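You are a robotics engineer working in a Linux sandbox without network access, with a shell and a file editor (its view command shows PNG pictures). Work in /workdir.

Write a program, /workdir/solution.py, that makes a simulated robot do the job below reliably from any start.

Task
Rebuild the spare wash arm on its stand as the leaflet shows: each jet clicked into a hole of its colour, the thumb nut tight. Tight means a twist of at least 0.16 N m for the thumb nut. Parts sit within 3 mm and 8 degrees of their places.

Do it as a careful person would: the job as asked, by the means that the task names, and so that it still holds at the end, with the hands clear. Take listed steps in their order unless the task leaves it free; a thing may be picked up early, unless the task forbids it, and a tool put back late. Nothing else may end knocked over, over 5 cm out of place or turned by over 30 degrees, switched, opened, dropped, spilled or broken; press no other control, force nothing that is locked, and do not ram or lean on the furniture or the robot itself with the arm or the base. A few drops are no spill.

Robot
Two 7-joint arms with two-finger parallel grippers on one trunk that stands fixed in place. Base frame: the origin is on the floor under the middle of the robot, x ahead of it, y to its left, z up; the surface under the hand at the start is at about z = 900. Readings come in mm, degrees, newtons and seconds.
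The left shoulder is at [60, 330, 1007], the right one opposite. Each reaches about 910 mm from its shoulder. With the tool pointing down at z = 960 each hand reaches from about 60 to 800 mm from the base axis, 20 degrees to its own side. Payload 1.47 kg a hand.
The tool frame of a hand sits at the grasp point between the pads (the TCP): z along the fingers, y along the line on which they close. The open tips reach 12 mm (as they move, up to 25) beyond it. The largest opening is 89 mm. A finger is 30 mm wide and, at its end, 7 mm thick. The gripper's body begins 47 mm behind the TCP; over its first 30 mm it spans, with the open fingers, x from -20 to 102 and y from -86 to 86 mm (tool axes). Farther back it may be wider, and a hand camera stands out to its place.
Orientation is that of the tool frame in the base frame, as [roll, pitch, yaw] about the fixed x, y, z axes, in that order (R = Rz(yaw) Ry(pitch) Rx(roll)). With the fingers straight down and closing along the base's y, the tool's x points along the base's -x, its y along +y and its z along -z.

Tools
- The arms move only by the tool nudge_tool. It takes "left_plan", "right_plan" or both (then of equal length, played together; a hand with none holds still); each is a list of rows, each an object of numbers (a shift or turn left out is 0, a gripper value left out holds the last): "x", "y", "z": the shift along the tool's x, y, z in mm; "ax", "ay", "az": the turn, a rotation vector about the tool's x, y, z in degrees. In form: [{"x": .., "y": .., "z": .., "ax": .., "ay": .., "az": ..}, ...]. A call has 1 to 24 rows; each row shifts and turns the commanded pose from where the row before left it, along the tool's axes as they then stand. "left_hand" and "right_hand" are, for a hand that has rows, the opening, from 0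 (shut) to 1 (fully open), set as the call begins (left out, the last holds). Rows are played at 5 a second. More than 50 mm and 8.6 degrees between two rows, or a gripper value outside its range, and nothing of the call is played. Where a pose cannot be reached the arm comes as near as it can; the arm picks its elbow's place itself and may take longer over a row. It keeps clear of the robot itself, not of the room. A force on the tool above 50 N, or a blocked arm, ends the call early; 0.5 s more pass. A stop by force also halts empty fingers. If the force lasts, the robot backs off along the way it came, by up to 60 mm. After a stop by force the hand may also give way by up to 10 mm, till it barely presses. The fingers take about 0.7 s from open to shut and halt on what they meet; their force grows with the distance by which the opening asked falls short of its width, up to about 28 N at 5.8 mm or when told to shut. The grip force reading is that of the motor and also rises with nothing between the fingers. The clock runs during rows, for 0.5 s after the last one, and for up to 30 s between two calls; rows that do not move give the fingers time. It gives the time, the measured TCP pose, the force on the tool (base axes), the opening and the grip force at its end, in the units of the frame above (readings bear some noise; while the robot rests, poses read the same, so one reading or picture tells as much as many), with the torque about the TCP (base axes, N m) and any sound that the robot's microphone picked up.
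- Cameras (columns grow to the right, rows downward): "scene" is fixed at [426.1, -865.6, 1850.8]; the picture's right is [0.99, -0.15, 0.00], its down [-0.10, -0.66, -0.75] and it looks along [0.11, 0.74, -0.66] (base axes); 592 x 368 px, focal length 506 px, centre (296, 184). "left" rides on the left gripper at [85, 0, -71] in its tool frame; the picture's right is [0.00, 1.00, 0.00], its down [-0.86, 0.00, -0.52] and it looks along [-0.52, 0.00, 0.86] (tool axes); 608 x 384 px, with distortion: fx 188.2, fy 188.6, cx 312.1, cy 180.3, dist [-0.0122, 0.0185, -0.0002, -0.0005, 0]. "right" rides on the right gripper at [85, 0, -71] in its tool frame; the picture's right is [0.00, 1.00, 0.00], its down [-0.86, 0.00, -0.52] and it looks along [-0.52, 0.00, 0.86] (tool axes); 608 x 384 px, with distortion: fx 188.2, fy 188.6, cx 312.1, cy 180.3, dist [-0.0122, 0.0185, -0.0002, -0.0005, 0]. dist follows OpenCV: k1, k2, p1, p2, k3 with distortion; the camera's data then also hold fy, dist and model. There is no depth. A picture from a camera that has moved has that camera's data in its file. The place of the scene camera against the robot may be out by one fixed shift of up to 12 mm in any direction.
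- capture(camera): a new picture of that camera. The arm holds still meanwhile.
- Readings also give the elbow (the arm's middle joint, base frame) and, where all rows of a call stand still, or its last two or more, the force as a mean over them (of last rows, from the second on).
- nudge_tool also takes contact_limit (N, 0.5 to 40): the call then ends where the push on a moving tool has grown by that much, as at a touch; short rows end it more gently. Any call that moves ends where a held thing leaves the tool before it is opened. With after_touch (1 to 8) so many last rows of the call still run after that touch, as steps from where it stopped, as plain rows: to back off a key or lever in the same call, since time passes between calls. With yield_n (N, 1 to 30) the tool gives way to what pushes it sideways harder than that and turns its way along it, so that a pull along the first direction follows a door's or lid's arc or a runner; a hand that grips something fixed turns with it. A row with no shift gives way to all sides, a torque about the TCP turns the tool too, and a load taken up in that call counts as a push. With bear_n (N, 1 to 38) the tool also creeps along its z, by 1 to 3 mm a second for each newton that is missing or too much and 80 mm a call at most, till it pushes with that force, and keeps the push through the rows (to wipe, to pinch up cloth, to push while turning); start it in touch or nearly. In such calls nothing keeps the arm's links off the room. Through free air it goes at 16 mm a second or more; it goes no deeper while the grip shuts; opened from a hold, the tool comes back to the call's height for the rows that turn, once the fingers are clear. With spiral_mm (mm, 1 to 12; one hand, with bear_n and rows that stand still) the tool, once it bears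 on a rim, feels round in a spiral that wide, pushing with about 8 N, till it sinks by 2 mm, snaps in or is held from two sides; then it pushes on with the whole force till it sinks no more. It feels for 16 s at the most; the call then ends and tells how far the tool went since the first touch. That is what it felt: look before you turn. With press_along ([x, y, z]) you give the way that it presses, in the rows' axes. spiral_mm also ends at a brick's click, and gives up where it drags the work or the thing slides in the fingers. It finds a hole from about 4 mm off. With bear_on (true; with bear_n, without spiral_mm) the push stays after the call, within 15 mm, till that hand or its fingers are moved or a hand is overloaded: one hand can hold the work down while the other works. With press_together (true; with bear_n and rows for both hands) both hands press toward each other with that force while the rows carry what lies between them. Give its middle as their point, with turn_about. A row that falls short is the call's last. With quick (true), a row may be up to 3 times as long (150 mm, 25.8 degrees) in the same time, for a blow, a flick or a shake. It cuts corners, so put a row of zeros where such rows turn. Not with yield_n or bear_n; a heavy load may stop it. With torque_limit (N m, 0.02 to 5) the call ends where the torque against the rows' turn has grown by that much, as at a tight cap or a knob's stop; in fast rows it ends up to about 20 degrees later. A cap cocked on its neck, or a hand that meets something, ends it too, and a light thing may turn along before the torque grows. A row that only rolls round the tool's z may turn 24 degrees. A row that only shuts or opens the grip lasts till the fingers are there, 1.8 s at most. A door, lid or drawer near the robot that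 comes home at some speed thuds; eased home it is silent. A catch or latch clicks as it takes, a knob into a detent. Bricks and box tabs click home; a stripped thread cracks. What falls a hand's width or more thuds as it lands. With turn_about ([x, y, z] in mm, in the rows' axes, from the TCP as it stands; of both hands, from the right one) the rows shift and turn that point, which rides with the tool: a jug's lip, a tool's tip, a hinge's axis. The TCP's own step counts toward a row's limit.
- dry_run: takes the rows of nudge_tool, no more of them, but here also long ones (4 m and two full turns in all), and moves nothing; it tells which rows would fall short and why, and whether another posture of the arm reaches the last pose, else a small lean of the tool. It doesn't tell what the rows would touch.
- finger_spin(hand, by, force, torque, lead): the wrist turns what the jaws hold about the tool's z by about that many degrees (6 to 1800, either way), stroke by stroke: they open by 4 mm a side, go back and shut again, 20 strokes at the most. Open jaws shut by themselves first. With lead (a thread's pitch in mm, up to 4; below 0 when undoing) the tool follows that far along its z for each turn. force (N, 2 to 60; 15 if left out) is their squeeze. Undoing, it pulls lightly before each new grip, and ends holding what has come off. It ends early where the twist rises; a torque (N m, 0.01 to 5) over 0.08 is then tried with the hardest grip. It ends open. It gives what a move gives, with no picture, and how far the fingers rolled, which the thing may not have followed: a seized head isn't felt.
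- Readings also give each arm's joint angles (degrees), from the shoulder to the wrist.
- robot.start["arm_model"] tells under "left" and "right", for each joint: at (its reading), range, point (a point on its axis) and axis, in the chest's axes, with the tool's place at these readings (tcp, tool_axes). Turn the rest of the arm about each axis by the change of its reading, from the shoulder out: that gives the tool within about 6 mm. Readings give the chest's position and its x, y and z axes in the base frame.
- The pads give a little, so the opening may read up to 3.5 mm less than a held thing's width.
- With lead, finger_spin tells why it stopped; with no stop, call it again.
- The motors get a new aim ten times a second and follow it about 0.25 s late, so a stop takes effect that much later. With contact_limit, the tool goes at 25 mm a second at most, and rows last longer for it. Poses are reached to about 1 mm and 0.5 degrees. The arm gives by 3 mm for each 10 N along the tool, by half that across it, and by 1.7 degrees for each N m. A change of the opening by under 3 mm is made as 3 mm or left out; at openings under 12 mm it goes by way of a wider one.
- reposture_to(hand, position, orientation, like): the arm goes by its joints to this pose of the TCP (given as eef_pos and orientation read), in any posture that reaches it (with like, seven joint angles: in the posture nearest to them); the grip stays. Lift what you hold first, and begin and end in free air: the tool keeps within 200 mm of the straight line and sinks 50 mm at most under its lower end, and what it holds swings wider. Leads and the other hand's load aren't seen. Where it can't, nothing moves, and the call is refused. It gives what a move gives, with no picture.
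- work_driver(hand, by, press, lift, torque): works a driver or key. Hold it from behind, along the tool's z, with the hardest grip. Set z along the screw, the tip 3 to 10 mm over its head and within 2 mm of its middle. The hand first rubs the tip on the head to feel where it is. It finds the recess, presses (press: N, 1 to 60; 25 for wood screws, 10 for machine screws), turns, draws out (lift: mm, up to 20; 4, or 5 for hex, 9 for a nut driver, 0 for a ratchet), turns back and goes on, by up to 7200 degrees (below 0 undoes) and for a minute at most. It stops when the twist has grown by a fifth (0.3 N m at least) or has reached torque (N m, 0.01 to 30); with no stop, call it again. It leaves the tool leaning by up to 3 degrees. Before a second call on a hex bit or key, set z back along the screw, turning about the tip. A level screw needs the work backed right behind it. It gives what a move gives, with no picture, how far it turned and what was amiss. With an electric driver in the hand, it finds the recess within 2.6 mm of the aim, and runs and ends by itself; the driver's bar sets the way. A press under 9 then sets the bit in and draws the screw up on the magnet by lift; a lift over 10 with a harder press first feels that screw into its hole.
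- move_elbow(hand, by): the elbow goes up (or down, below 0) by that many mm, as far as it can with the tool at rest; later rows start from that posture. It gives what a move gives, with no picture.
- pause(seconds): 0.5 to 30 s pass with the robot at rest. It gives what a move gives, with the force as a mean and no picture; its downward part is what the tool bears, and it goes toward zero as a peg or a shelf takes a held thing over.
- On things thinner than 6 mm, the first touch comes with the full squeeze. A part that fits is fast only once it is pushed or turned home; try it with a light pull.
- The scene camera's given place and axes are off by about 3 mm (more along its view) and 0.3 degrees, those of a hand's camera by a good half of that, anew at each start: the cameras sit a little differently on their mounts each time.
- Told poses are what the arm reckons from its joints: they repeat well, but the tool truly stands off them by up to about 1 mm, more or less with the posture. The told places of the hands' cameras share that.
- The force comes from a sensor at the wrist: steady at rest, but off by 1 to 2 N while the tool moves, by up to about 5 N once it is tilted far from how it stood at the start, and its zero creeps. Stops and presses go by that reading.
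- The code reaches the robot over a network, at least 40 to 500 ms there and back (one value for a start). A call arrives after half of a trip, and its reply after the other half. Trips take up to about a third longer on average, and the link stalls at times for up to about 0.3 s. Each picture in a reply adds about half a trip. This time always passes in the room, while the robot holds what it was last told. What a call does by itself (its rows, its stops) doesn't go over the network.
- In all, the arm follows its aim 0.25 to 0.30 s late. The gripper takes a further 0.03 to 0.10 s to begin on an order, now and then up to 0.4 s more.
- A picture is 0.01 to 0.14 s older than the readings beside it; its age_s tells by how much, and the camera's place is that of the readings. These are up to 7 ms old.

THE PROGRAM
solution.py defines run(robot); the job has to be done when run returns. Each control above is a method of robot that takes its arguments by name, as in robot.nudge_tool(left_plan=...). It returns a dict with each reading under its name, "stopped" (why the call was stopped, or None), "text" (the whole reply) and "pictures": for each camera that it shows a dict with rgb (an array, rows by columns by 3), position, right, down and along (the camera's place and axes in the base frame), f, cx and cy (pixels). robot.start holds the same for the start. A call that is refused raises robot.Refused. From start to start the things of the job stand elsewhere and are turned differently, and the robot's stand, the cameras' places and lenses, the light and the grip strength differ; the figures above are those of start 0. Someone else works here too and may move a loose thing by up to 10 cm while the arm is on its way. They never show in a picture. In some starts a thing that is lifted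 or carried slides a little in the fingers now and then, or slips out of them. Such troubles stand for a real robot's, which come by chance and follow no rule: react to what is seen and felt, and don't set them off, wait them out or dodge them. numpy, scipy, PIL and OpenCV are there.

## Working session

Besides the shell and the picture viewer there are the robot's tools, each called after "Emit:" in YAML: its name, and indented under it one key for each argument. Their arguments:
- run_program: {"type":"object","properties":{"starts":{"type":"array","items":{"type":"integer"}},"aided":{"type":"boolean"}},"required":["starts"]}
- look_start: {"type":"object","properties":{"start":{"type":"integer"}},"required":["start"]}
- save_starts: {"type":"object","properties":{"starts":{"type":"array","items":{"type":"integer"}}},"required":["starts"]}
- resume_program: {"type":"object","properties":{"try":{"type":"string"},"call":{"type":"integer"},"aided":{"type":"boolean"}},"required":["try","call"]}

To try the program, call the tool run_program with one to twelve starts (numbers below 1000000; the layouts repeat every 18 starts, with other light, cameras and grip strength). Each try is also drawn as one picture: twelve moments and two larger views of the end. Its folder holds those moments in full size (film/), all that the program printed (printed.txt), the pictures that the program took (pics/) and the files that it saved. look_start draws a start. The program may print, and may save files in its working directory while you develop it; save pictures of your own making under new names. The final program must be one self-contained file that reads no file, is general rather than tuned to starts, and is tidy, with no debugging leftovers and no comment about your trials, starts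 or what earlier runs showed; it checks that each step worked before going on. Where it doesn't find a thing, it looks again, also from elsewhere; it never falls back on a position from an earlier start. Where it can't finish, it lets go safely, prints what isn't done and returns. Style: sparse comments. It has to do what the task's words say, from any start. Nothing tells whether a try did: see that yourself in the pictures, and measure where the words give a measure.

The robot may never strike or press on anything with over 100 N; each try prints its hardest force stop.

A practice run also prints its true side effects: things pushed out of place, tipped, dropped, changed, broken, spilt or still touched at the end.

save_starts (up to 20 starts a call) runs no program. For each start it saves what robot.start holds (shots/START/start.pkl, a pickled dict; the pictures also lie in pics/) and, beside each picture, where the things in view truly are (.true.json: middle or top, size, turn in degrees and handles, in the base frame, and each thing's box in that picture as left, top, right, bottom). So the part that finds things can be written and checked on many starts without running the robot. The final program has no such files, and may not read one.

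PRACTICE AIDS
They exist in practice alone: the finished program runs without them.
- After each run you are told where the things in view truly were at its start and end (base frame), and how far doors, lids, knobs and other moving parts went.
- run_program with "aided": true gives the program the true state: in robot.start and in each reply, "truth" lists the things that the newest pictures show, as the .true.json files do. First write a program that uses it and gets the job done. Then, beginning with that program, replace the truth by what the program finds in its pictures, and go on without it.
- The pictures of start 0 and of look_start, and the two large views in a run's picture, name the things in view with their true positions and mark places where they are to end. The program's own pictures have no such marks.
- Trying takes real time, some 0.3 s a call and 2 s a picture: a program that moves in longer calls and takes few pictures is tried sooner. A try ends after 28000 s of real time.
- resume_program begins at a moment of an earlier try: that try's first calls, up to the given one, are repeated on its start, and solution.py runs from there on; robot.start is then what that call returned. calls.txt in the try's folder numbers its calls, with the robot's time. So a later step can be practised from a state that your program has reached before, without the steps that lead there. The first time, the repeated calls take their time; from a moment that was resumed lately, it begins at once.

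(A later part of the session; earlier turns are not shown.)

```bash
cd /workdir && ls && cat final.sh build.sh && wc -l src/*.py && cat src/f_jets.py
```

```text
__pycache__
build.sh
dev
final.sh
final_v1.py
final_v2.py
final_v3.py
final_v4.py
mont.py
pics
pm.py
pr.sh
runs
shots
solution.py
src
src_bak_018
src_bak_v4
start0
tr.py
v
#!/bin/bash
cd /workdir/src; cat a_base.py b_vis.py c_vis.py d_arm.py e_job.py f_jets.py | grep -v '#D$' > ../solution.py
cd ..; python3 -m py_compile solution.py && wc -l solution.py; date
#!/bin/bash
# usage: build.sh [state file to resume from]
cd /workdir/src; (cat a_base.py b_vis.py c_vis.py d_arm.py e_job.py f_jets.py x_test.py z_dev.py; echo "RESUME = '${1:+/workdir/runs/$1}'"; echo "STOP = ${STOP:-0}"; echo "FAKE = '${FAKE}'") > ../solution.py; python3 -m py_compile ../solution.py && wc -l ../solution.py; date
    87 src/a_base.py
   265 src/b_vis.py
   271 src/c_vis.py
   312 src/d_arm.py
   685 src/e_job.py
   545 src/f_jets.py
    78 src/x_test.py
    46 src/z_dev.py
  2289 total


Hold = namedtuple('Hold', 'head axis')
Grasp = namedtuple('Grasp', 'point axes centre width')
JET_WIDTH, JET_LENGTH, JET_PLAY, JET_RELEASE = 18, 25, 10, 25
FINGERTIP = reach(JET_WIDTH)
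PAD_SPOTS = np.array(list(product(np.arange(-12.5, 13, 1.25), [0], FINGERTIP - np.arange(1.6, 8.6, .8))))
ROCK = np.radians(3.5)


def plumb(lean):
    """The downward direction in the frame of a tool with that lean."""
    return -tool(0, lean)[2]


def lean_of(down):
    return float(np.degrees(np.arctan2(-down[0], down[2])))


def overhang(heads, down):
    """How far the fingers reach below a point between them."""
    return 15 * abs(down[0]) + FINGERTIP * down[2] - heads @ down


def laying_lean(axis):
    """The lean at which a held jet lies about level."""
    return 0. if abs(axis[1]) > .5 else float(np.clip(wrap(lean_of(axis) - 90, 180), -30, 55))


def pad_margin(points):
    return np.minimum(15 - abs(points[..., 0]), FINGERTIP - points[..., 2])


def head_grasps(jet, direct):
    """Ways across the head, to set the jet in a hole or else to lay it down, with a worth for each pad spot."""
    side = unit(np.cross(jet.axis, UP + [1e-3, 0, 0]))
    frame = np.array([np.cross(jet.axis, side), side, -jet.axis]).T
    for lean in (15, 30, 45, 60, 70, 75, 80, 85) if direct else (*range(-135, -29, 15), *range(45, 151, 15)):
        line = PAD_SPOTS[:, None] + np.linspace(-3.8, HEAD, 8)[:, None] * plumb(lean)
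        worth = np.clip(pad_margin(line) / 3.5, 0, 1).mean(1)
        if direct:
            below = overhang(PAD_SPOTS, plumb(lean))
            worth = np.where(below > 11, 0, worth - .02 * np.maximum(below - 7.5, 0) - abs(lean - 35) / 250)
        else:
            worth -= .015 * np.maximum(overhang(PAD_SPOTS, plumb(laying_lean(plumb(lean)))) - 9, 0)
        for roll in range(0, 360, 15):
            yield Grasp(None, frame @ tool(roll, lean), jet.head, JET_WIDTH), worth


def lengthwise_grasps(jet):
    """Ways from end to end, or across a slanting head's edges, for a jet whose sides are hemmed in."""
    level, slope = unit(at(jet.axis, 0)), abs(jet.axis[2])
    for flip, lean in product((-90, 90), (0, -15, 15, -30, 30)):
        axes = tool(azimuth(level) + flip, lean)
        if slope < .4:
            for tilt in (np.degrees(np.cross(level, jet.axis)), np.zeros(3))[:1 + (0 < slope < .25)]:
                yield (Grasp(None, turn(tilt) @ axes, jet.head + (TIP - HEAD) / 2 * jet.axis, JET_LENGTH),
                       .8 * np.clip((pad_margin(PAD_SPOTS) + 1) / 6, 0, 1))
        elif slope < .95:
            yield Grasp(None, axes, jet.head, JET_WIDTH + 4), .6 * np.clip(pad_margin(PAD_SPOTS) / 6, 0, 1)


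def held_blob(view, colour, head, scene):
    """The pixels of a held jet; between the fingers its side is often too dark to show colour."""
    blob = Blob(view, colour, head, 27)
    slot = abs((blob.eye + blob.rays * norm(head - blob.eye) - view.tcp) @ view.axes[:, 1]) < 7
    level = view.rgb.max(2)[blob.where]
    backdrop = np.percentile(level[slot & (blob.cover < .2)], 60)
    cap = cv2.morphologyEx(view.cover(colour), cv2.MORPH_CLOSE, np.ones((9, 9), np.uint8))[blob.where]
    dark = np.clip((.8 - level / backdrop) / .35, 0, 1) * (cap < blob.cover + .3)
    if scene.block is not None:
        for z in (scene.table, scene.table + TRAY_RIM):
            slot &= abs(scene.block.outside(blob.level(z)) - 10) > 17
    blob.weight = blob.weight * np.where(dark > blob.cover + .2, .6 * slot, 1)
    blob.cover = np.maximum(blob.cover, dark)
    for z in (scene.bar_top - BAR_TOP, scene.bar_top, scene.bar_top + 14):
        blob.ignore(scene.bar.outside(blob.level(z)) < 0)
    return blob


def held_jet(view, colour, hold, scene):
    """The jet's present seat in the fingers, where it may have slid."""
    head, axis = view.tcp + view.axes @ hold.head, view.axes @ hold.axis
    blobs = [held_blob(view, colour, head, scene)]
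    fits = [fit_jet(blobs, lambda p: (head + view.axes @ p, axis), -slid * view.axes[2], [1., 1.5, 1.])
            for slid in (0, 3, 6, 9)]
    score, seen, _ = max(fits, key=lambda fit: fit[0] - .01 * norm(fit[1] - head))
    note('in hand', score, (seen - head) @ view.axes, 0)  #D
    truth('jet', seen, axis=axis)  #D
    return Hold((seen - view.tcp) @ view.axes, hold.axis) if score > .55 else hold


class JetFinder(Hub):
    """Keeping track of the mounted arm and the jets."""

    def seated_jet(self, view, offset, play=5):
        """The head of a jet that the picture shows upright in that hole, or None."""
        head = self.scene.hole(offset) + (HEAD + 1) * UP
        blob = Blob(view, HOLES[offset], head, 17 + play)
        blob.ignore((view.free[blob.where] < 1) & (blob.cover < .5))
        bodies = JET_BODIES[0], ((HEAD, 12), (HEAD + 1, 12))
        score, seen, _ = fit_jet([blob], lambda p: (at(p, head[2]), -UP), head[:2], .3, bodies)
        note('sits', offset, score, seen - head)  #D
        return seen if score > .62 and apart(seen, head) < play else None

    def sits(self, view, offset):
        return bool(view and self.see_bar(view)) and self.seated_jet(view, offset) is not None

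    def search_jets(self, colour):
        """Survey the bench again, further afield and under the arm until a jet of that colour shows."""
        scene = self.scene
        views = [self.find_bar_again(self.use(self.right))]
        for hand, places, swing in ((self.right, SURVEY, 0), (self.right, WIDER_SURVEY, 0),
                                    (self.right, SURVEY, 1), (self.left, SURVEY, 0), (self.left, WIDER_SURVEY, 0)):
            if swing:
                self.turn_bar(76 if scene.bar.angle > 96 else 116)
                views = []
            views += self.survey(hand, places)
            self.list_jets(views)
            if any(jet.colour == colour for jet in scene.jets):
                return
        raise Trouble(f'no {colour} jet is found')

    def study(self, hand, jet):
        """Measure a loose jet from close by; tells whether it is still there."""
        scene, views = self.scene, []
        for angle in (0, 180, 270, 90, 225, 315):
            eye = jet.head + 70 * heading(angle) + 170 * UP
            sight = jet.head + np.linspace(.22, .45, 4)[:, None] * (eye - jet.head)
            if len(views) < 2 and scene.bar.outside(sight).min() > 14:
                views += filter(None, [self.overlook(hand, eye)])
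        seen = views and self.measure_jet(views, jet.colour, jet.head)
        if not seen or norm(seen.head - jet.head) > 22:
            return False
        jet.head, jet.axis, jet.racked = seen.head, seen.axis, seen.racked
        truth('jet', jet.head, axis=jet.axis)  #D
        return True

    def see_jet(self, view, jet):
        """Correct the jet's place from a picture taken just over it; tells whether it is still there."""
        blob = Blob(view, jet.colour, jet.head + 3 * jet.axis)
        blob.ignore((view.free[blob.where] < 1) & (blob.cover < .5))
        if self.scene.block is not None and self.scene.block.outside(jet.head) > 0:
            blob.ignore((self.scene.block.outside(blob.level(self.scene.table + BLOCK_TOP)) < 0) & (blob.cover < .5))
        score, head, axis = fit_jet([blob], lambda p: (jet.head + [*p[:2], 0], turn(5 * p[2] * UP) @ jet.axis),
                                    np.zeros(3), [.2, .2, 1.5], JET_BODIES[:1] if jet.racked else JET_BODIES)
        note('over jet', score, head - jet.head)  #D
        if score < .6 or apart(head, jet.head) > 6:
            return False
        jet.head, jet.axis = head, axis
        truth('jet', jet.head, axis=jet.axis)  #D
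        return True


class JetPlanner(JetFinder):
    """Choosing how to take a jet and how to bring it to a hole."""

    def __init__(self, robot):
        super().__init__(robot)
        self.tried = []

    def ranked(self, hand, jet, options, daring):
        """The grasps that keep the gripper clear of everything, best first; daring ones may brush a rim."""
        scene, queue = self.scene, []
        tried = [axes for head, axes in self.tried if norm(head - jet.head) < 8]
        for index, (grasp, worth) in enumerate(options):
            axes = grasp.axes
            if axes[2, 2] < -.45 and abs(axes[2, 1]) < .55 and hand.chain.in_reach(jet.head, axes):
                wring = wrap(azimuth(np.cross(UP, axes[:, 1])) - hand.bearing(jet.head))
                cost = (wring / 200) ** 2 + abs(axes[2, 1]) + scene.overreach((jet.head, axes)) / 100
                cost += .3 * sum(np.trace(axes.T @ other) > 2.85 for other in tried)
                heappush(queue, (cost - worth.max(), index, grasp, worth))
        while queue:
            cost, index, grasp, worth = heappop(queue)
            if grasp.point is not None:
                yield grasp
                continue
            good = np.flatnonzero(worth > .3)
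            poses = [(grasp.centre - grasp.axes @ spot, grasp.axes) for spot in PAD_SPOTS[good]]
            balls = np.r_[gripper_balls(grasp.width + JET_PLAY), gripper_balls(grasp.width)[:40]]
            if poses and (clear := scene.clearance(poses, balls, jet, 1.5 - daring / 2) > .5 - daring).any():
                left = np.where(clear, worth[good] - .3 * (scene.clearance(poses, balls, jet, 3.5) < .5), -9)
                grasp = grasp._replace(point=poses[left.argmax()][0])
                heappush(queue, (cost + worth.max() - left.max(), index, grasp, worth))

    def first_feasible(self, hand, jet, options, then, daring=0):
        """The best grasp that the arm can reach and for which then(state, hold) finds a sequel."""
        scene = self.scene
        for grasp in islice(self.ranked(hand, jet, options, daring), 40):
            above = grasp.point + 30 * UP, grasp.axes
            there = scene.route(hand, self.state(hand), above, gripper_balls(grasp.width + JET_PLAY))
            if there and hand.chain.follow(there[1][1], [(grasp.point, grasp.axes)], scene.table) is not None:
                if then(there[1], Hold((jet.head - grasp.point) @ grasp.axes, jet.axis @ grasp.axes)):
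                    note('grasp', jet.colour, jet.head, grasp.width, 'yaw', azimuth(np.cross(UP, grasp.axes[:, 1])), 'lean', lean_of(-grasp.axes[2]), lean_of(jet.axis @ grasp.axes), (jet.head - grasp.point) @ grasp.axes)  #D
                    return grasp

    def look_pose(self, hole, axes, hold):
        """A pose from which the camera sees the hole just past the fingertips."""
        point = hole + 38 * UP - axes @ hold.head
        eye, corner = point + axes @ CAMERA, point + axes @ [15, 0, FINGERTIP]
        sighted = eye + (corner - eye) * (eye[2] - hole[2]) / (eye[2] - corner[2])
        return point + hole - sighted - 20 * unit(at(axes[:, 0] + axes[:, 2], 0)), axes

    def plan_insertion(self, hand, state, hold, offsets):
        """A free hole and the tool's axes for setting the held jet in it."""
        scene, lean = self.scene, lean_of(hold.axis)
        balls, square = gripper_balls(JET_RELEASE), scene.bar.angle - 90
        seated, yaws = max(HEAD, overhang(hold.head, hold.axis)) + 1, square + np.arange(-75, 76, 15)
        for offset in sorted(offsets, key=lambda o: o * -hand.out):
            hole = scene.hole(offset)
            heights = 38, seated, seated - abs(offset) * ROCK - 2
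            for yaw in sorted(yaws, key=lambda y: abs(y - square) + .8 * abs(y - hand.bearing(hole))):
                axes = tool(yaw, lean)
                look = self.look_pose(hole, axes, hold)
                over, low, sunk = [(hole + height * UP - axes @ hold.head, axes) for height in heights]
                if (not hand.chain.in_reach(over[0] + 10 * UP, axes) or scene.overreach(over) > 10
                        or scene.clearance([*between(look, over, 12), low], balls, slack=3).min() < .5
                        or scene.clearance([sunk], gripper_balls(JET_WIDTH), ARM)[0] < 4):
                    continue
                there = scene.route(hand, state, look, balls)
                if there and hand.chain.follow(there[1][1], [*between(look, over), sunk], scene.table) is not None:
                    return offset, yaw

    def plan_laying(self, hand, state, hold):
        """The pose that lays the held jet on a free spot, its stem toward the robot."""
        scene, lean = self.scene, laying_lean(hold.axis)
        balls = gripper_balls(JET_LENGTH + JET_PLAY)
        height = max(9, overhang(hold.head, plumb(lean)))
        for spot in self.free_spots(hand, (390, 420, 450, 480), range(0, 360 * hand.out, 30 * hand.out))[:8]:
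            def cost(yaw):
                again = azimuth(tool(yaw, lean) @ -hold.axis)
                return wrap(yaw - hand.bearing(spot)) ** 2 + 2 * wrap(again - hand.bearing(spot)) ** 2

            for yaw in sorted(range(-180, 180, 15), key=cost)[:8]:
                axes = tool(yaw, lean)
                low = spot + (height + 1) * UP - axes @ hold.head, axes
                clear = scene.clearance([low], balls, slack=8)[0] > .5
                there = clear and scene.route(hand, state, (low[0] + 25 * UP, axes), balls)
                if there and hand.chain.follow(there[1][1], [low], scene.table) is not None:
                    return low


class Job(JetPlanner):
    """Setting the jets and pressing them home."""

    def __init__(self, robot):
        super().__init__(robot)
        self.clicked, self.misses, self.borne = set(), [], []

    def take(self, hand, jet, grasp):
        """Lift the jet; gives its seat in the fingers, or None."""
        axes, opening, planned = grasp.axes, grasp.width + JET_PLAY, jet.head
        self.tried.append((jet.head, axes))
        self.travel(hand, grasp.point + 30 * UP, axes, opening)
        if not self.see_jet(hand.look(), jet):
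            return None
        point = grasp.point + jet.head - planned
        hand.settle(point + 14 * UP, axes, .5, contact_limit=3)
        blocked = hand.feel(point, axes, 3, 3) and hand.point[2] > point[2] + 2
        if not blocked:
            hand.settle(point, axes, .5, contact_limit=3)
            hand.grip(0)
        note('took', blocked, hand.point - point, hand.opening, hand.read('contact_force'))  #D
        if blocked or abs(hand.opening + 1.5 - grasp.width) > (3.5 if grasp.width == JET_WIDTH else 12):
            hand.grip(opening)
            hand.rise(point[2] + 30)
            return None
        head = (jet.head - hand.point) @ hand.axes
        head[1] = (planned - grasp.centre) @ axes[:, 1]
        hold = Hold(head, jet.axis @ axes)
        hand.carry([jet.head, jet.head + 10 * jet.axis], 9)
        self.scene.jets.remove(jet)
        hand.rise(point[2] + 32)
        self.check_hold(hand)
        return hold

    def lay_down(self, hand, colour, hold):
        plan = self.plan_laying(hand, self.state(hand), hold)
        if not plan:
            self.unwind(hand)
            plan = self.plan_laying(hand, self.state(hand), hold)
        if not plan:
            raise Trouble('there is no room to lay a jet down')
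        point, axes = plan
        self.travel(hand, point + 25 * UP, axes)
        hand.feel(point - 4 * UP, axes, 3, 3)
        self.scene.jets.append(Jet(colour, at(hand.point + axes @ hold.head, self.scene.table + 9), axes @ hold.axis))
        hand.grip(hand.opening + 14)
        hand.rise(point[2] + 40)

    def relocate(self, hand, jet, daring=0):
        """Lay an awkward jet where it is easy to take; tells whether there was a way to try."""
        grasps = [*head_grasps(jet, False), *lengthwise_grasps(jet)]
        grasp = self.first_feasible(hand, jet, grasps, lambda *held: self.plan_laying(hand, *held), daring)
        hold = grasp and self.take(hand, jet, grasp)
        if hold:
            self.lay_down(hand, jet.colour, hold)
        elif grasp:
            self.lose(jet)
        return bool(grasp)

    def lose(self, jet):
        note('LOST', jet.colour, jet.head)  #D
        self.misses.append(jet.head)
        self.search_jets(jet.colour)

    def sight_hole(self, hand, colour, hold, offset, yaw):
        """See the held jet and its hole in one picture."""
        for _ in range(3):
            self.travel(hand, *self.look_pose(self.scene.hole(offset), tool(yaw, lean_of(hold.axis)), hold))
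            view, expected = hand.look(), self.scene.hole(offset)
            hold = held_jet(view, colour, hold, self.scene)
            found = self.see_bar(view, view.tcp + view.axes @ hold.head)
            if not found:
                self.find_bar_again(hand)
            elif apart(self.scene.hole(offset), expected) < 10:
                hole = found[0] + offset * found[1]
                ring = colour_ring(view, hole, colour, 3)
                note('hole', offset, hole, None if ring is None else ring - hole)  #D
                return hold, hole if ring is None else ring
        raise Trouble(f'a {colour} hole is not seen')

    def insert(self, hand, colour, hold, offsets):
        """Set the held jet in one of these holes, or lay it down again."""
        for ahead in (0, 0, 2, -2):
            plan = overhang(hold.head, hold.axis) < 14 and self.plan_insertion(hand, self.state(hand), hold, offsets)
            if not plan:
                break
            offset, yaw = plan
            hold, hole = self.sight_hole(hand, colour, hold, offset, yaw)
            axes, sink = tool(yaw, lean_of(hold.axis)), abs(offset) * ROCK
            seated = max(HEAD + 1, overhang(hold.head, hold.axis))
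            base = hole - axes @ hold.head + ahead * heading(yaw)
            hand.move(base + 36 * UP, axes, 20, contact_limit=5)
            hand.settle(base + (TIP + 4) * UP, axes, .35, contact_limit=3)
            for force in (3, 6):
                hand.feel(base + (seated - sink - 3) * UP, axes, force, 2)
                self.check_hold(hand)
                height = hand.point[2] - base[2] + .05 * (abs(offset) - 45)
                note('insert', offset, 'yaw', yaw, 'seated', seated, height, hand.point - base, hand.read('contact_force'))  #D
                if height < seated + 1.5:
                    break
            if height < TIP - 3.5:
                return self.release(hand, hold, offset, base[2] + seated)
            hand.rise(base[2] + 38)
        self.lay_down(hand, colour, hold)

    def release(self, hand, hold, offset, level):
        scene, axes = self.scene, hand.axes
        hand.move(at(hand.point, level), stride=3)
        hand.grip(JET_RELEASE)
        scene.filled.add(offset)
        if self.link.snaps > len(self.clicked):
            self.clicked.add(offset)
        hand.rise(level + 30)
        self.travel(hand, *self.look_pose(scene.hole(offset), axes, hold))
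        if not self.sits(hand.look(), offset) and not self.inspect(hand, offset):
            scene.filled.remove(offset)
            raise Slipped('a jet did not stay in its hole')

    def inspect(self, hand, offset):
        """Look straight down on a hole; tells whether a jet sits in it."""
        self.find_bar_again(hand)
        return self.sits(self.overlook(hand, self.scene.hole(offset) + [-20, 0, 185]), offset)

    def drag(self, hand, jet):
        """Straddle a jet that lies against a rim and draw it into the open; tells whether there was a way."""
        scene, start = self.scene, at(jet.head, self.scene.table + TRAY_RIM + 1.5 + FINGERTIP)

        def room(angle, distance):
            return scene.room(start + distance * heading(angle), jet)

        def cost(angle):
            return 15 * abs(heading(angle) @ jet.axis) - room(angle, 35) - room(angle, 15)

        for angle in sorted(range(0, 360, 15), key=cost):
            for yaw in sorted((angle - 90, angle + 90), key=lambda y: abs(wrap(y - hand.bearing(start)))):
                axes, shift = tool(yaw), 35 * heading(angle)
                sweep = between((start, axes), (start + shift, axes), 6)
                if (room(angle, 8) > room(angle, 0) + 2 and jet.head[2] < scene.table + 12
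                        and scene.clearance(sweep, gripper_balls(28), jet, 1).min() > .5
                        and self.try_travel(hand, start + 30 * UP, axes, 28)):
                    note('drag', jet.colour, jet.head, angle)  #D
                    if not self.see_jet(hand.look(), jet):
                        self.lose(jet)
                        return True
                    hand.settle(at(jet.head, start[2] + 10), axes, contact_limit=3)
                    hand.feel(at(jet.head, start[2] - .5), axes, 3, 2)
                    hand.grip(JET_WIDTH + 2)
                    hand.feel(hand.point + shift, axes, 6, 3)
                    jet.head = at(hand.point, jet.head[2])
                    hand.grip(30)
                    hand.rise(start[2] + 30)
                    return True
        return False

    def make_room(self, hand, jet):
        """Free a jet that cannot be taken: turn the arm away, drag the jet out or move a neighbour."""
        scene = self.scene
        self.misses.append(jet.head)
        angle = self.roomy_angle([jet])
        if abs(angle - scene.bar.angle) > 6 and scene.bar.outside(jet.head) < 70:
            return self.turn_bar(angle)
        if self.drag(hand, jet):
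            return None
        others = [other for other in scene.jets if other is not jet and not other.racked]
        for other in sorted(others, key=lambda j: norm(j.head - jet.head)):
            if norm(other.head - jet.head) < 60 and self.study(hand, other):
                if self.relocate(hand, other) or self.drag(hand, other):
                    return None
        if any(self.relocate(hand, jet, daring) for daring in (1, 2, 3)):
            return None
        if scene.bar.outside(jet.head) < 130:
            self.turn_bar(76 if scene.bar.angle > 96 else 116)
        self.unwind(self.use(hand))

    def turn_into_reach(self, jet):
        """Bring the far holes nearer unless the arm would then cover the jet; tells whether it was turned."""
        scene, angle = self.scene, self.roomy_angle([jet])
        helps = (self.stretch(angle) < self.stretch(scene.bar.angle) - 10
                 and Box(scene.stand, angle, BAR_HALF).outside(jet.head) > 60)
        if helps:
            note('REACH', scene.bar.angle, angle)  #D
            self.turn_bar(angle)
        return helps

    def bring_jet(self, colour, offsets):
        """One step toward a jet of this colour in one of these holes."""
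        jets = [jet for jet in self.scene.jets if jet.colour == colour]
        if not jets:
            return self.search_jets(colour)
        jet = min(jets, key=lambda j: (sum(norm(j.head - miss) < 15 for miss in self.misses) // 2, j.racked))
        hand = self.use(self.left if jet.head[1] > 150 else self.right)
        if abs(hand.read('joint angles')[2]) > 25:
            self.unwind(hand)
        if not jet.racked and not self.study(hand, jet):
            return self.lose(jet)
        grasp = self.first_feasible(hand, jet, head_grasps(jet, True),
                                    lambda state, hold: self.plan_insertion(hand, state, hold, offsets))
        if grasp:
            hold = self.take(hand, jet, grasp)
            return self.insert(hand, colour, hold, offsets) if hold else self.lose(jet)
        if not self.turn_into_reach(jet) and (jet.racked or not self.relocate(hand, jet)):
            self.make_room(hand, jet)

    def hover(self, hand, offset):
        """Sight a jet between the fingers and shut them over it; gives the pose at which they meet it, or None."""
        scene, poses = self.scene, []
        head = scene.hole(offset) + (HEAD + 1) * UP
        for lean, swing in sorted(product(range(0, 50, 10), range(-90, 91, 30)), key=lambda o: o[0] + abs(o[1]) / 10):
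            axes = tool(hand.bearing(head) + swing, lean)
            point = head + HEAD * UP - axes @ [-15 * (lean > 0), 0, reach(0)]
            if (scene.clearance([(point - (abs(offset) * ROCK + 2) * UP, axes)], gripper_balls(0), ARM, 4)[0] > 3
                    and hand.chain.in_reach(point + 45 * UP, axes)):
                poses.append((point + 30 * UP, axes))
        above = self.travel_to_any(hand, poses, JET_RELEASE)
        seen = above and self.seated_jet(hand.look(), offset, 10)
        hand.grip(0)
        return None if seen is None else (above[0] - 30 * UP + seen - head, above[1])

    def press(self, offsets):
        """Click these jets home; a pair is pressed at once so that the stand cannot tip."""
        hands = [self.left if offset > 0 else self.right for offset in offsets]
        if len(hands) == 1:
            self.use(hands[0])
        poses = [self.hover(hand, offset) for hand, offset in zip(hands, offsets)]
        if all(poses):
            for hand, (point, axes) in zip(hands, poses):
                hand.settle(point + 4 * UP, axes, .7, contact_limit=3)
            wanted = len(self.clicked.union(offsets))
            lowest, push = self.bear(hands, 44, lambda: self.link.snaps >= wanted)
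            sunk = np.mean([point[2] - low[2] for low, (point, _) in zip(lowest, poses)])
            note('pressed', offsets, self.link.snaps, wanted, sunk)  #D
            for hand, (point, _) in zip(hands, poses):
                hand.rise(point[2] + 30)
            # A jet that is down and bears the whole push time after time is home, even unheard.
            self.borne += [offsets] * bool(push > 37 and -1 < sunk < 5 + abs(sum(offsets)) * ROCK)
            if self.link.snaps >= wanted or self.borne.count(offsets) > 2:
                self.link.snaps = wanted
                return self.clicked.update(offsets)
        for hand, offset in zip(hands, offsets):
            if not self.inspect(self.use(hand), offset):
                self.scene.filled.remove(offset)

    def fit_jets(self, colour):
        holes = [offset for offset in HOLES if HOLES[offset] == colour]
        for _ in range(12 * len(holes)):
            empty = [offset for offset in holes if offset not in self.scene.filled]
            loose = [offset for offset in holes if offset not in self.clicked]
            try:
                if empty:
                    self.bring_jet(colour, empty)
                elif loose:
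                    self.press(loose[:1] if colour == 'blue' else holes)
                else:
                    return
            except Slipped as slip:
                note('slipped')  #D
                print(f'Fetching a {colour} jet again, as {slip}.')
                self.search_jets(colour)
        raise Trouble(f'a {colour} jet does not go in')

    def rebuild(self):
        self.get_bearings()
        for part in (RING, ARM, BUSH, ROSE, NUT):
            dump(self)  #D
            self.mount(part)
        dump(self)  #D
        self.link.snaps = 0
        self.search_jets(COLOURS[0])
        for colour in COLOURS:
            self.fit_jets(colour)
            dump(self)  #D

    def left_to_do(self):
        return ([part.name for part in (RING, ARM, BUSH, ROSE, NUT) if part not in self.scene.mounted]
                + [f'{colour} jet' for offset, colour in HOLES.items() if offset not in self.clicked])

    def stand_down(self, hand):
        """Put back what the hand holds, let go and withdraw."""
        scene = self.scene
        on_spindle = apart(hand.point, scene.stand) < 30 and hand.point[2] < scene.table + SPINDLE_TOP + 22
        if len(hand.load) and not on_spindle:
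            try:
                self.put_back(hand)
            except Trouble:
                hand.feel(at(hand.point, scene.table + 10))
        if len(hand.load):
            hand.grip(hand.opening + 12)
        if norm(hand.point - hand.rest[0]) > 20:
            hand.rise(scene.table + 170)
            self.park(hand)


def run(robot):
    job = Job(robot)
    try:
        job.rebuild()
    except (Trouble, robot.Refused) as trouble:
        print(f'Stopped, as {trouble}. Not done: {", ".join(job.left_to_do())}.')
    for hand in (job.left, job.right):
        try:
            job.stand_down(hand)
        except (Trouble, robot.Refused) as trouble:
            print(f'The {hand.side} hand is not parked: {trouble}.')
```

```bash
cd /workdir && cat dev/ins.py && python3 dev/ins.py | tail -70; cat src/a_base.py
```

```text
import glob,re,numpy as np
R=[]
for log in sorted(glob.glob('/workdir/runs/0[2-9]*/log.txt')):
    L=open(log).read().split('\n'); hz=None; last=None; tab=900
    for l in L:
        m=re.search(r' fix right (\S+)',l)
        if m: tab=float(m[1])
        m=re.search(r' hole (-?\d+) \[([^\]]*)\]',l)
        if m:
            if last: R.append((*last,-1)); last=None
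            hz=float(m[2].split()[2])-tab-74
        m=re.search(r'^#(\d+) .* insert (-?\d+) yaw \S+ seated (\S+) (\S+) ',l)
        if m: last=(log[14:-8]+'#'+m[1],int(m[2]),hz,float(m[3]),float(m[4]))
        m=re.search(r' sits (-?\d+) (\S+)',l)
        if m and last: R.append((*last,float(m[2]))); last=None
print(len(R))
ok=[r for r in R if r[-1]>.62]
for o in (55,95,135,175):
    a=np.array([r[2:5] for r in ok if abs(r[1])==o])
    p=lambda v: np.percentile(v,[0,5,50,95,100]).round(1)
    print(o,len(a),'rock',p(a[:,0]),'old h-seated',p(a[:,2]-a[:,1]),'new',p(a[:,2]-a[:,1]+a[:,0]),'new h',p(a[:,2]+a[:,0]))
for r in R:
    if r[-1]<=.62 or abs(r[2])>3 or r[4]+r[2]>13.5: print(r[0],r[1],'rock %.1f seated %.1f h %.1f sits %.2f'%r[2:])
303
55 72 rock [-0.4 -0.2  0.   0.1  0.3] old h-seated [-0.9 -0.3  0.2  0.9  6.1] new [-0.9 -0.3  0.3  0.8  6.1] new h [ 6.6  7.2  7.8  8.3 13.6]
95 72 rock [-0.9 -0.6  0.   0.5  0.7] old h-seated [-1.1 -0.9  0.5  1.5  1.7] new [-1.5 -1.1  0.6  1.6  1.9] new h [ 6.   6.4  8.5 12.7 13.6]
135 68 rock [-0.9 -0.7  1.   5.   7.2] old h-seated [-5.6 -4.5 -0.4  1.   2.4] new [-1.  -0.5  0.2  1.8  6.5] new h [ 7.3  7.4  9.5 11.4 14. ]
175 68 rock [-8.3 -3.2  0.2  1.7  2.7] old h-seated [-4.3 -1.4  0.2  4.6  7.2] new [-2.5 -0.9  0.2  3.8  5.5] new h [ 5.   6.8  9.5 12.9 15.1]
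028_start137#626 175 rock -8.2 seated 7.5 h 15.5 sits -1.00
028_start139#583 135 rock 4.0 seated 7.5 h 3.5 sits 0.97
028_start140#513 -135 rock 3.6 seated 7.5 h 4.0 sits 0.97
028_start141#287 -95 rock 0.0 seated 12.2 h 13.6 sits 0.94
028_start143#651 175 rock -5.7 seated 7.5 h 12.5 sits 0.96
028_start144#588 135 rock 3.7 seated 7.5 h 4.0 sits 0.97
028_start144#665 -175 rock 0.0 seated 11.1 h 15.0 sits 0.76
028_start147#604 135 rock 3.8 seated 7.5 h 3.5 sits 0.97
028_start152#549 135 rock 4.1 seated 7.5 h 9.9 sits 0.97
029_start138#507 135 rock 4.7 seated 7.5 h 2.6 sits 0.97
042_start0#628 135 rock 5.2 seated 7.5 h 3.5 sits 0.97
042_start0#740 175 rock -8.5 seated 7.5 h 15.7 sits -1.00
042_start1#738 175 rock -10.7 seated 7.5 h 26.8 sits -1.00
042_start2#631 135 rock 4.2 seated 7.5 h 3.7 sits 0.97
042_start3#623 135 rock 5.7 seated 7.5 h 2.3 sits 0.97
042_start3#736 175 rock -3.4 seated 7.5 h 10.8 sits 0.97
042_start4#381 -95 rock 0.2 seated 11.3 h 17.8 sits -1.00
042_start4#394 -95 rock 0.5 seated 11.3 h 18.1 sits -1.00
042_start4#404 -95 rock 0.5 seated 11.3 h 19.8 sits -1.00
042_start6#643 135 rock 7.1 seated 7.5 h 3.0 sits 0.97
042_start7#706 135 rock 3.6 seated 7.5 h 5.1 sits 0.96
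042_start8#449 -55 rock 0.0 seated 7.5 h 13.6 sits 0.96
043_start10#720 -175 rock 0.9 seated 9.6 h 14.2 sits 0.84
043_start12#602 135 rock 3.7 seated 7.5 h 4.2 sits 0.96
043_start13#785 175 rock -13.1 seated 7.5 h 20.0 sits -1.00
043_start13#795 175 rock -9.2 seated 7.5 h 15.9 sits -1.00
043_start13#804 175 rock -8.3 seated 7.5 h 14.8 sits 0.90
043_start14#558 135 rock 7.2 seated 7.5 h 1.9 sits 0.96
043_start14#666 175 rock -5.7 seated 7.5 h 13.0 sits 0.96
043_start16#590 135 rock 4.1 seated 7.5 h 4.4 sits 0.81
043_start16#851 -175 rock -8.2 seated 7.5 h 15.1 sits -1.00
043_start16#864 -175 rock -9.8 seated 7.5 h 15.8 sits -1.00
044_start1#623 -175 rock -0.7 seated 10.0 h 14.3 sits 0.84
044_start1#654 175 rock -12.3 seated 7.5 h 19.2 sits -1.00
044_start1#667 175 rock -11.8 seated 7.5 h 18.2 sits -1.00
044_start1#679 175 rock -13.4 seated 7.5 h 30.0 sits -1.00
044_start10#418 -95 rock 0.7 seated 10.9 h 17.1 sits -1.00
044_start10#428 -95 rock 0.7 seated 11.0 h 18.7 sits -1.00
044_start10#441 -95 rock 0.4 seated 11.2 h 20.2 sits -1.00
044_start10#450 -95 rock 0.7 seated 11.3 h 17.6 sits -1.00
044_start10#804 175 rock -9.8 seated 7.5 h 17.2 sits -1.00
044_start15#602 135 rock 5.8 seated 7.5 h 11.6 sits 0.21
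044_start2#658 135 rock 4.4 seated 7.5 h 3.2 sits 0.97
044_start3#720 135 rock 4.2 seated 7.5 h 3.3 sits 0.97
044_start9#758 175 rock -11.5 seated 7.5 h 18.4 sits -1.00
044_start9#770 175 rock -9.2 seated 7.5 h 15.9 sits -1.00
044_start9#781 175 rock -10.6 seated 7.5 h 27.4 sits -1.00
044_start9#794 175 rock -9.6 seated 7.5 h 15.8 sits -1.00
"""Rebuild the spare wash arm: ring, arm, bush, rose and nut go on the stand, then the jets."""
from collections import namedtuple
from contextlib import suppress
from heapq import heappop, heappush
from itertools import islice, product

import cv2
import numpy as np
from scipy.optimize import least_squares, minimize
from scipy.spatial.transform import Rotation

# Lengths are in mm, angles in degrees; heights of parts count from the table.
Part = namedtuple('Part', 'name radius thick height bore seat')
RING = Part('bearing ring', 19, 12, 12, 6.5, 40)
ARM = Part('wash arm', 26, 26, 26, 10.5, 52)
BUSH = Part('hub bush', 19, 12, 32, 6.5, 58)
ROSE = Part('rinse rose', 27, 14, 14, 6.3, 90)
NUT = Part('thumb nut', 17, 18, 18, 5.5, 105)
TABLE = 900.
SPINDLE_TOP, BASE_RADIUS, BASE_TOP, PITCH = 119, 69.5, 14, 1.5
BAR_HALF, BAR_TOP = np.array([195., 16.]), 22
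HOLES = {-175: 'red', -135: 'yellow', -95: 'blue', -55: 'blue',
         55: 'blue', 95: 'blue', 135: 'yellow', 175: 'red'}
COLOURS = ('blue', 'yellow', 'red')
BLOCK_HALF, BLOCK_TOP = np.array([82.6, 50.2]), 20
JET_TRAY_HALF, PARTS_TRAY_HALF, TRAY_RIM, TRAY_FLOOR = (95, 70), (95, 85), 12, 4
# A jet is two convex bodies, each a list of (offset from the head's centre toward the tip, radius).
JET_BODIES = (((-6.5, 7), (-3.8, 9), (6.5, 9)), ((6.5, 5), (15, 5), (18.5, 3)))
HEAD, TIP = 6.5, 18.5
UP = np.array([0., 0., 1.])


class Trouble(Exception):
    """A step could not be done."""


def norm(v):
    return float(np.linalg.norm(v))


def unit(v):
    return np.asarray(v, float) / max(norm(v), 1e-9)


def turn(vector):
    return cv2.Rodrigues(np.radians(np.asarray(vector, float)))[0]


def turn_of(matrix):
    return np.degrees(Rotation.from_matrix(matrix).as_rotvec())


def heading(angle):
    return np.array([np.cos(np.radians(angle)), np.sin(np.radians(angle)), 0.])


def azimuth(v):
    return float(np.degrees(np.arctan2(v[1], v[0])))


def wrap(angle, period=360):
    return (angle + period / 2) % period - period / 2


def at(point, z):
    return np.array([point[0], point[1], z], float)


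def apart(a, b):
    return float(np.hypot(a[0] - b[0], a[1] - b[1]))


def tool(yaw, lean=0.):
    """Fingers down with the camera toward yaw, then leant so that they point that way."""
    return turn([0, 0, yaw]) @ turn([0, -lean, 0]) @ np.diag([1., -1., -1.])


def reach(opening):
    """How far the fingertips stand beyond the TCP."""
    return float(np.interp(opening, [0, 14, 28, 40, 53, 71, 89], [24.5, 25.1, 24.9, 23.9, 22, 17.9, 12]))


def outline(opening):
    """Half width of the gripper at distances behind the fingertips."""
    half = opening / 2
    return (0, half + 7.5), (38, half + 9), (55, half + 24), (70, half + 42)
```

```bash
cd /workdir && cat src/d_arm.py
```

```text
class Chain:
    """The arm's kinematics, used to foresee which paths it can follow."""

    def __init__(self, start, side):
        model = start['arm_model'][side]
        chest, origin = np.array(start['chest axes'], float).T, np.array(start['chest position'], float)
        self.zero, self.limits = np.array(model['at'], float), np.array(model['range'], float)
        self.points = np.array(model['point']) @ chest.T + origin
        self.axes = np.array([unit(chest @ axis) for axis in model['axis']])
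        self.tcp = chest @ model['tcp'] + origin
        self.tool = Rotation.from_matrix(chest @ np.array(model['tool_axes']).T).as_matrix()
        self.shoulder = self.points[0]

    def forward(self, joints):
        rotation, shift, points, axes = np.eye(3), np.zeros(3), [], []
        for point, axis, angle in zip(self.points, self.axes, joints - self.zero):
            points.append(rotation @ point + shift)
            axes.append(rotation @ axis)
            rotation = rotation @ turn(axis * angle)
            shift = points[-1] - rotation @ point
        return rotation @ self.tcp + shift, rotation @ self.tool, np.array(points), np.array(axes)

    def in_reach(self, point, axes):
        flange = point - 247 * axes[:, 2] - self.shoulder
        along = flange @ axes[:, 2]
        return 190 < np.hypot(np.sqrt(max(flange @ flange - along ** 2, 0)) - 76, along) < 634

    def solve(self, joints, point, axes):
        for _ in range(10):
            tcp, rotation, points, hinges = self.forward(joints)
            error = np.r_[point - tcp, 200 * cv2.Rodrigues(axes @ rotation.T)[0][:, 0]]
            if abs(error).max() < .7:
                return joints, points
            jacobian = np.vstack([np.cross(hinges, tcp - points).T, 200 * hinges.T])
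            step = jacobian.T @ np.linalg.solve(jacobian @ jacobian.T + 25 * np.eye(6), error)
            joints = joints + np.degrees(step) * min(1, .3 / abs(step).max())
        return None, None

    def follow(self, joints, poses, table):
        """Joint angles at the end of these poses, or None where the arm would be strained, whipped or low."""
        margin = min(5, self.margin(joints) - 1)
        twists = np.maximum([50, 115], abs(joints[[2, 4]]) + 8)
        for pose in poses:
            before, (joints, points) = joints, self.solve(joints, *pose)
            if (joints is None or self.margin(joints) < margin or (abs(joints[[2, 4]]) > twists).any()
                    or abs(joints - before)[:6].max() > 20 or norm(points[4] - self.shoulder) > 641
                    or points[3, 2] < table + 150 or points[4, 2] < table + 115):
                return None
        return joints

    def margin(self, joints):
        return min((joints - self.limits[:, 0]).min(), (self.limits[:, 1] - joints).min())


def between(start, goal, stride=45., long_way=False):
    """Poses along a straight line, short enough for one row each."""
    change = start[1].T @ goal[1]
    swing = np.cross(UP, change[:, 2])
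    swing = unit(swing) * np.degrees(np.arctan2(norm(swing), change[2, 2]))
    roll = azimuth((turn(-swing) @ change)[:, 0])
    if long_way:
        roll -= np.copysign(360, roll)
    count = int(max(1, np.ceil(norm(goal[0] - start[0]) / stride), np.ceil(np.hypot(norm(swing), roll) / 8)))
    return [(start[0] + (goal[0] - start[0]) * f, start[1] @ turn(swing * f) @ turn(UP * roll * f))
            for f in np.linspace(0, 1, count + 1)]


def rows_of(poses):
    return [dict(zip(('x', 'y', 'z', 'ax', 'ay', 'az'), map(float, [*a.T @ (q - p), *turn_of(a.T @ b)])))
            for (p, a), (q, b) in zip(poses, poses[1:])]


def gripper_balls(opening):
    """The gripper as rows of x, y, z and radius in the tool frame."""
    tip, half = reach(opening), opening / 2
    balls = [(x, side * y, tip - back, 0) for side in (-1, 1) for x in (-15, -7.5, 0, 7.5, 15)
             for y in (half, half + 7.5) for back in (0, 8)]
    balls += [(x, side * (half + 4), tip - back, 6) for side in (-1, 1) for x in (-10, 0, 10) for back in (17, 26, 35)]
    balls += [(x, side * (half + out), tip - back, 12) for side in (-1, 1) for x in (-8, 8)
              for back, out in ((46, 5), (58, 16), (72, 31))]
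    balls += [(x, y * (half + 28), -62, 17) for x in (-5, 15) for y in np.linspace(-1, 1, 7)]
    balls += [(x, y, -70, 22) for x in (40, 62, 84) for y in (-18, 0, 18)]
    balls += [(0, y, -110, 45) for y in (-35, 0, 35)] + [(55, 0, -105, 42)]
    balls += [(0, 0, z, 58) for z in (-150, -195, -240)]
    return np.array(balls, float)


class Link:
    """Calls the robot and keeps its latest readings."""

    def __init__(self, robot):
        self.robot, self.last, self.snaps = robot, dict(robot.start), 0

    def call(self, name, **arguments):
        reply = getattr(self.robot, name)(**arguments)
        self.last.update(reply)
        for line in reply['text'].splitlines():
            if line.startswith('heard'):
                self.snaps += line.count('snap')
        trace(self, name, arguments, reply)  #D
        return reply


class Hand:
    def __init__(self, link, side):
        self.link, self.side, self.out = link, side, 1 if side == 'left' else -1
        self.chain = Chain(link.robot.start, side)
        self.fix, self.table = np.zeros(6), TABLE
        self.load, self.origin = np.zeros((0, 4)), None
        self.rest = np.array([340., 470 * self.out, 1150]), tool(25 * self.out, 10)
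        self.ready = np.array([430., 220 * self.out, 1120]), tool(-15 * self.out, 15)

    def read(self, name):
        return np.array(self.link.last[f'{self.side}_{name}'], float)

    @property
    def point(self):
        return self.read('eef_pos')

    @property
    def axes(self):
        return Rotation.from_euler('xyz', self.read('orientation'), degrees=True).as_matrix()

    @property
    def pose(self):
        return self.point, self.axes

    @property
    def opening(self):
        return float(self.read('opening'))

    def bearing(self, point):
        return azimuth(point - self.chain.shoulder)

    def play(self, rows, opening=None, **options):
        """Play rows; gives the reason for a stop, or None."""
        if opening is not None:
            options[f'{self.side}_hand'] = float(np.clip(opening / 89, 0, 1))
        for first in range(0, len(rows), 24):
            stop = self.link.call('nudge_tool', **{f'{self.side}_plan': rows[first:first + 24]}, **options)['stopped']
            if stop:
                return stop

    def move(self, point, axes=None, stride=45., long_way=False, **options):
        goal = point, self.axes if axes is None else axes
        return self.play(rows_of(between(self.pose, goal, stride, long_way)), **options)

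    def settle(self, point, axes=None, within=.4, **options):
        """Repeat a short move until the joints' slack is taken up."""
        axes = self.axes if axes is None else axes
        for _ in range(6):
            if norm((self.point - point) * [1, 1, .6]) < within and norm(turn_of(self.axes.T @ axes)) < 1:
                return None
            stop = self.move(point, axes, 20, **options)
            if stop:
                return stop

    def feel(self, point, axes=None, force=4, stride=5):
        """Move gently; tells whether something was touched on the way."""
        return bool(self.move(point, axes, stride, contact_limit=force))

    def rise(self, z):
        """Straight up to that height, also out of a press."""
        goal, axes = at(self.point, z), self.axes
        for _ in range(5):
            if self.point[2] > z - 2:
                break
            self.move(goal, axes, 12 if z - self.point[2] < 45 else 25)

    def grip(self, opening):
        self.play([{}] * (4 if abs(self.opening - opening) > 25 else 3), opening)
        if opening:
            self.load = np.zeros((0, 4))

    def carry(self, points, radius):
        points = (np.array(points) - self.point) @ self.axes
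        self.load, self.origin = np.c_[points, np.full(len(points), radius)], self.pose

    def force(self):
        self.link.call('pause', seconds=.5)
        return self.read('mean force')

    def look(self):
        self.link.call('pause', seconds=.5)
        picture = self.link.call('capture', camera=self.side)['pictures'][self.side]
        keep(self, picture)  #D
        return View(picture, *self.pose, self.opening, self.fix)


class Jet:
    def __init__(self, colour, head, axis, racked=False):
        self.colour, self.head, self.axis, self.racked = colour, head, axis, racked


class Scene:
    """What is known to stand on the table, and paths round it."""

    def __init__(self, table):
        self.table = table
        self.stand = self.first_stand = self.bar = self.block = self.parts_tray = None
        self.parts, self.mounted, self.jets, self.filled = {}, [], [], set()

    @property
    def bar_top(self):
        return self.table + BAR_TOP + (ARM.seat if ARM in self.mounted else 0)

    def hole(self, offset):
        return self.bar.point((offset, 0), self.bar_top)

    def floor(self, point):
        """Height of what lies under a loose thing."""
        if self.block is not None and self.block.outside(point) < 0:
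            return self.table + BLOCK_TOP
        if self.parts_tray is not None and self.parts_tray.outside(point) < 0:
            return self.table + TRAY_FLOOR
        return self.table + (BASE_TOP if apart(point, self.stand) < BASE_RADIUS else 0)

    def solids(self, but=None):
        """Upright prisms as (box, rounding, top)."""
        def post(point, radius, top):
            return Box(point, 0, (0, 0)), radius, top

        def rim(box, half):
            return [(Box(box.point(side * np.eye(2)[k] * (half[k] - 2), 0), box.angle + 90 * k, (0, half[1 - k] - 2)),
                     2, self.table + TRAY_RIM) for side in (-1, 1) for k in (0, 1)]

        table, solids = self.table, []
        if self.stand is not None:
            solids += [post(self.stand, 70, table + BASE_TOP), post(self.stand, 16, table + RING.seat),
                       post(self.stand, 9, table + SPINDLE_TOP)]
            solids += [post(self.stand, part.radius, table + part.seat + part.height) for part in self.mounted]
        if self.bar is not None and but is not ARM:
            solids += [(self.bar, 0, self.bar_top), post(self.bar.centre, ARM.radius, self.bar_top + 4)]
            solids += [post(self.hole(offset), 9, self.bar_top + 15) for offset in self.filled]
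        if self.block is not None:
            solids += [(self.block, 0, table + BLOCK_TOP)] + rim(self.block, JET_TRAY_HALF)
        if self.parts_tray is not None:
            solids += [(self.parts_tray, 0, table + TRAY_FLOOR)] + rim(self.parts_tray, PARTS_TRAY_HALF)
        solids += [post(top, part.radius, top[2]) for part, top in self.parts.items() if part is not but]
        for jet in self.jets:
            if jet is not but:
                for offset, radius in ((-2, 9), (2, 9), (14, 5)):
                    point = jet.head + offset * jet.axis
                    solids.append(post(point, radius, point[2] + (4.5 if jet.racked else radius)))
        return solids

    def room(self, points, but=None):
        """Level distance to the nearest thing."""
        return np.min([box.outside(points) - rounding for box, rounding, _ in self.solids(but)], 0)

    def clearance(self, poses, balls, but=None, slack=0.):
        """Least gap for each pose; slack widens all things sideways."""
        points = np.array([point + balls[:, :3] @ axes.T for point, axes in poses])
        gaps, radii = points[..., 2] - self.table, balls[:, 3]
        middles, bottoms = points.mean(0), points[..., 2].min(0) - radii
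        spreads = np.linalg.norm(points - middles, axis=2).max(0) + radii
        for box, rounding, top in self.solids(but):
            near = (bottoms < top + 15) & (box.outside(middles) - spreads < rounding + slack + 15)
            if near.any():
                side, above = box.outside(points[:, near]) - rounding - slack, points[:, near, 2] - top
                gap = np.hypot(np.maximum(side, 0), np.maximum(above, 0)) + np.minimum(np.maximum(side, above), 0)
                gaps[:, near] = np.minimum(gaps[:, near], gap)
        return np.minimum((gaps - radii).min(1), 15)

    def beyond(self, point):
        """How far a point goes into the room left for the leaflet, which leans behind the stand's first place."""
        back = np.clip(self.first_stand[0], self.stand[0] - 60, self.stand[0])
        return max(0., point[0] - back - 90 - .6 * (point[2] - self.table))

    def overreach(self, pose):
        return self.beyond(pose[0] + pose[1] @ CAMERA_EDGE)

    def path(self, hand, state, stops, balls, but=None):
        """Legs through these poses and the state at the end, or None."""
        (pose, joints), legs = state, []
        ends = self.clearance([pose, stops[-1]], balls, but)
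        for index, stop in enumerate(stops):
            need = min(12, ends[0] - 1 if index == 0 else 12, ends[1] - 1 if index == len(stops) - 1 else 12)
            if not hand.chain.in_reach(*stop):
                return None
            for long_way in (False, True):
                after = hand.chain.follow(joints, between(pose, stop, long_way=long_way)[1:], self.table)
                if after is not None:
                    break
            if after is None or self.clearance(between(pose, stop, 14, long_way), balls, but).min() < need:
                return None
            legs.append((stop, long_way))
            pose, joints = stop, after
        return legs, (pose, joints)

    def route(self, hand, state, goal, balls, but=None):
        """The simplest path that keeps clear: straight, over the top, or by way of the ready pose."""
        def raised(pose, z):
            point = at(pose[0], max(z, pose[0][2]))
            for _ in range(12):
                if hand.chain.in_reach(point, pose[1]):
                    break
                point = point - 10 * heading(hand.bearing(point))
            return point, pose[1]

        start, table = state[0], self.table
        if not hand.chain.in_reach(*goal):
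            return None
        low, high = max(start[0][2], goal[0][2], table + 125), table + 205
        for stops in ([], [raised(start, low), raised(goal, low)], [raised(start, high), raised(goal, high)],
                      [raised(start, high), hand.ready, raised(goal, high)]):
            stops = [s for s in stops if norm(s[0] - start[0]) > 1 and norm(s[0] - goal[0]) > 1]
            found = self.path(hand, state, stops + [goal], balls, but)
            if found:
                return found
```

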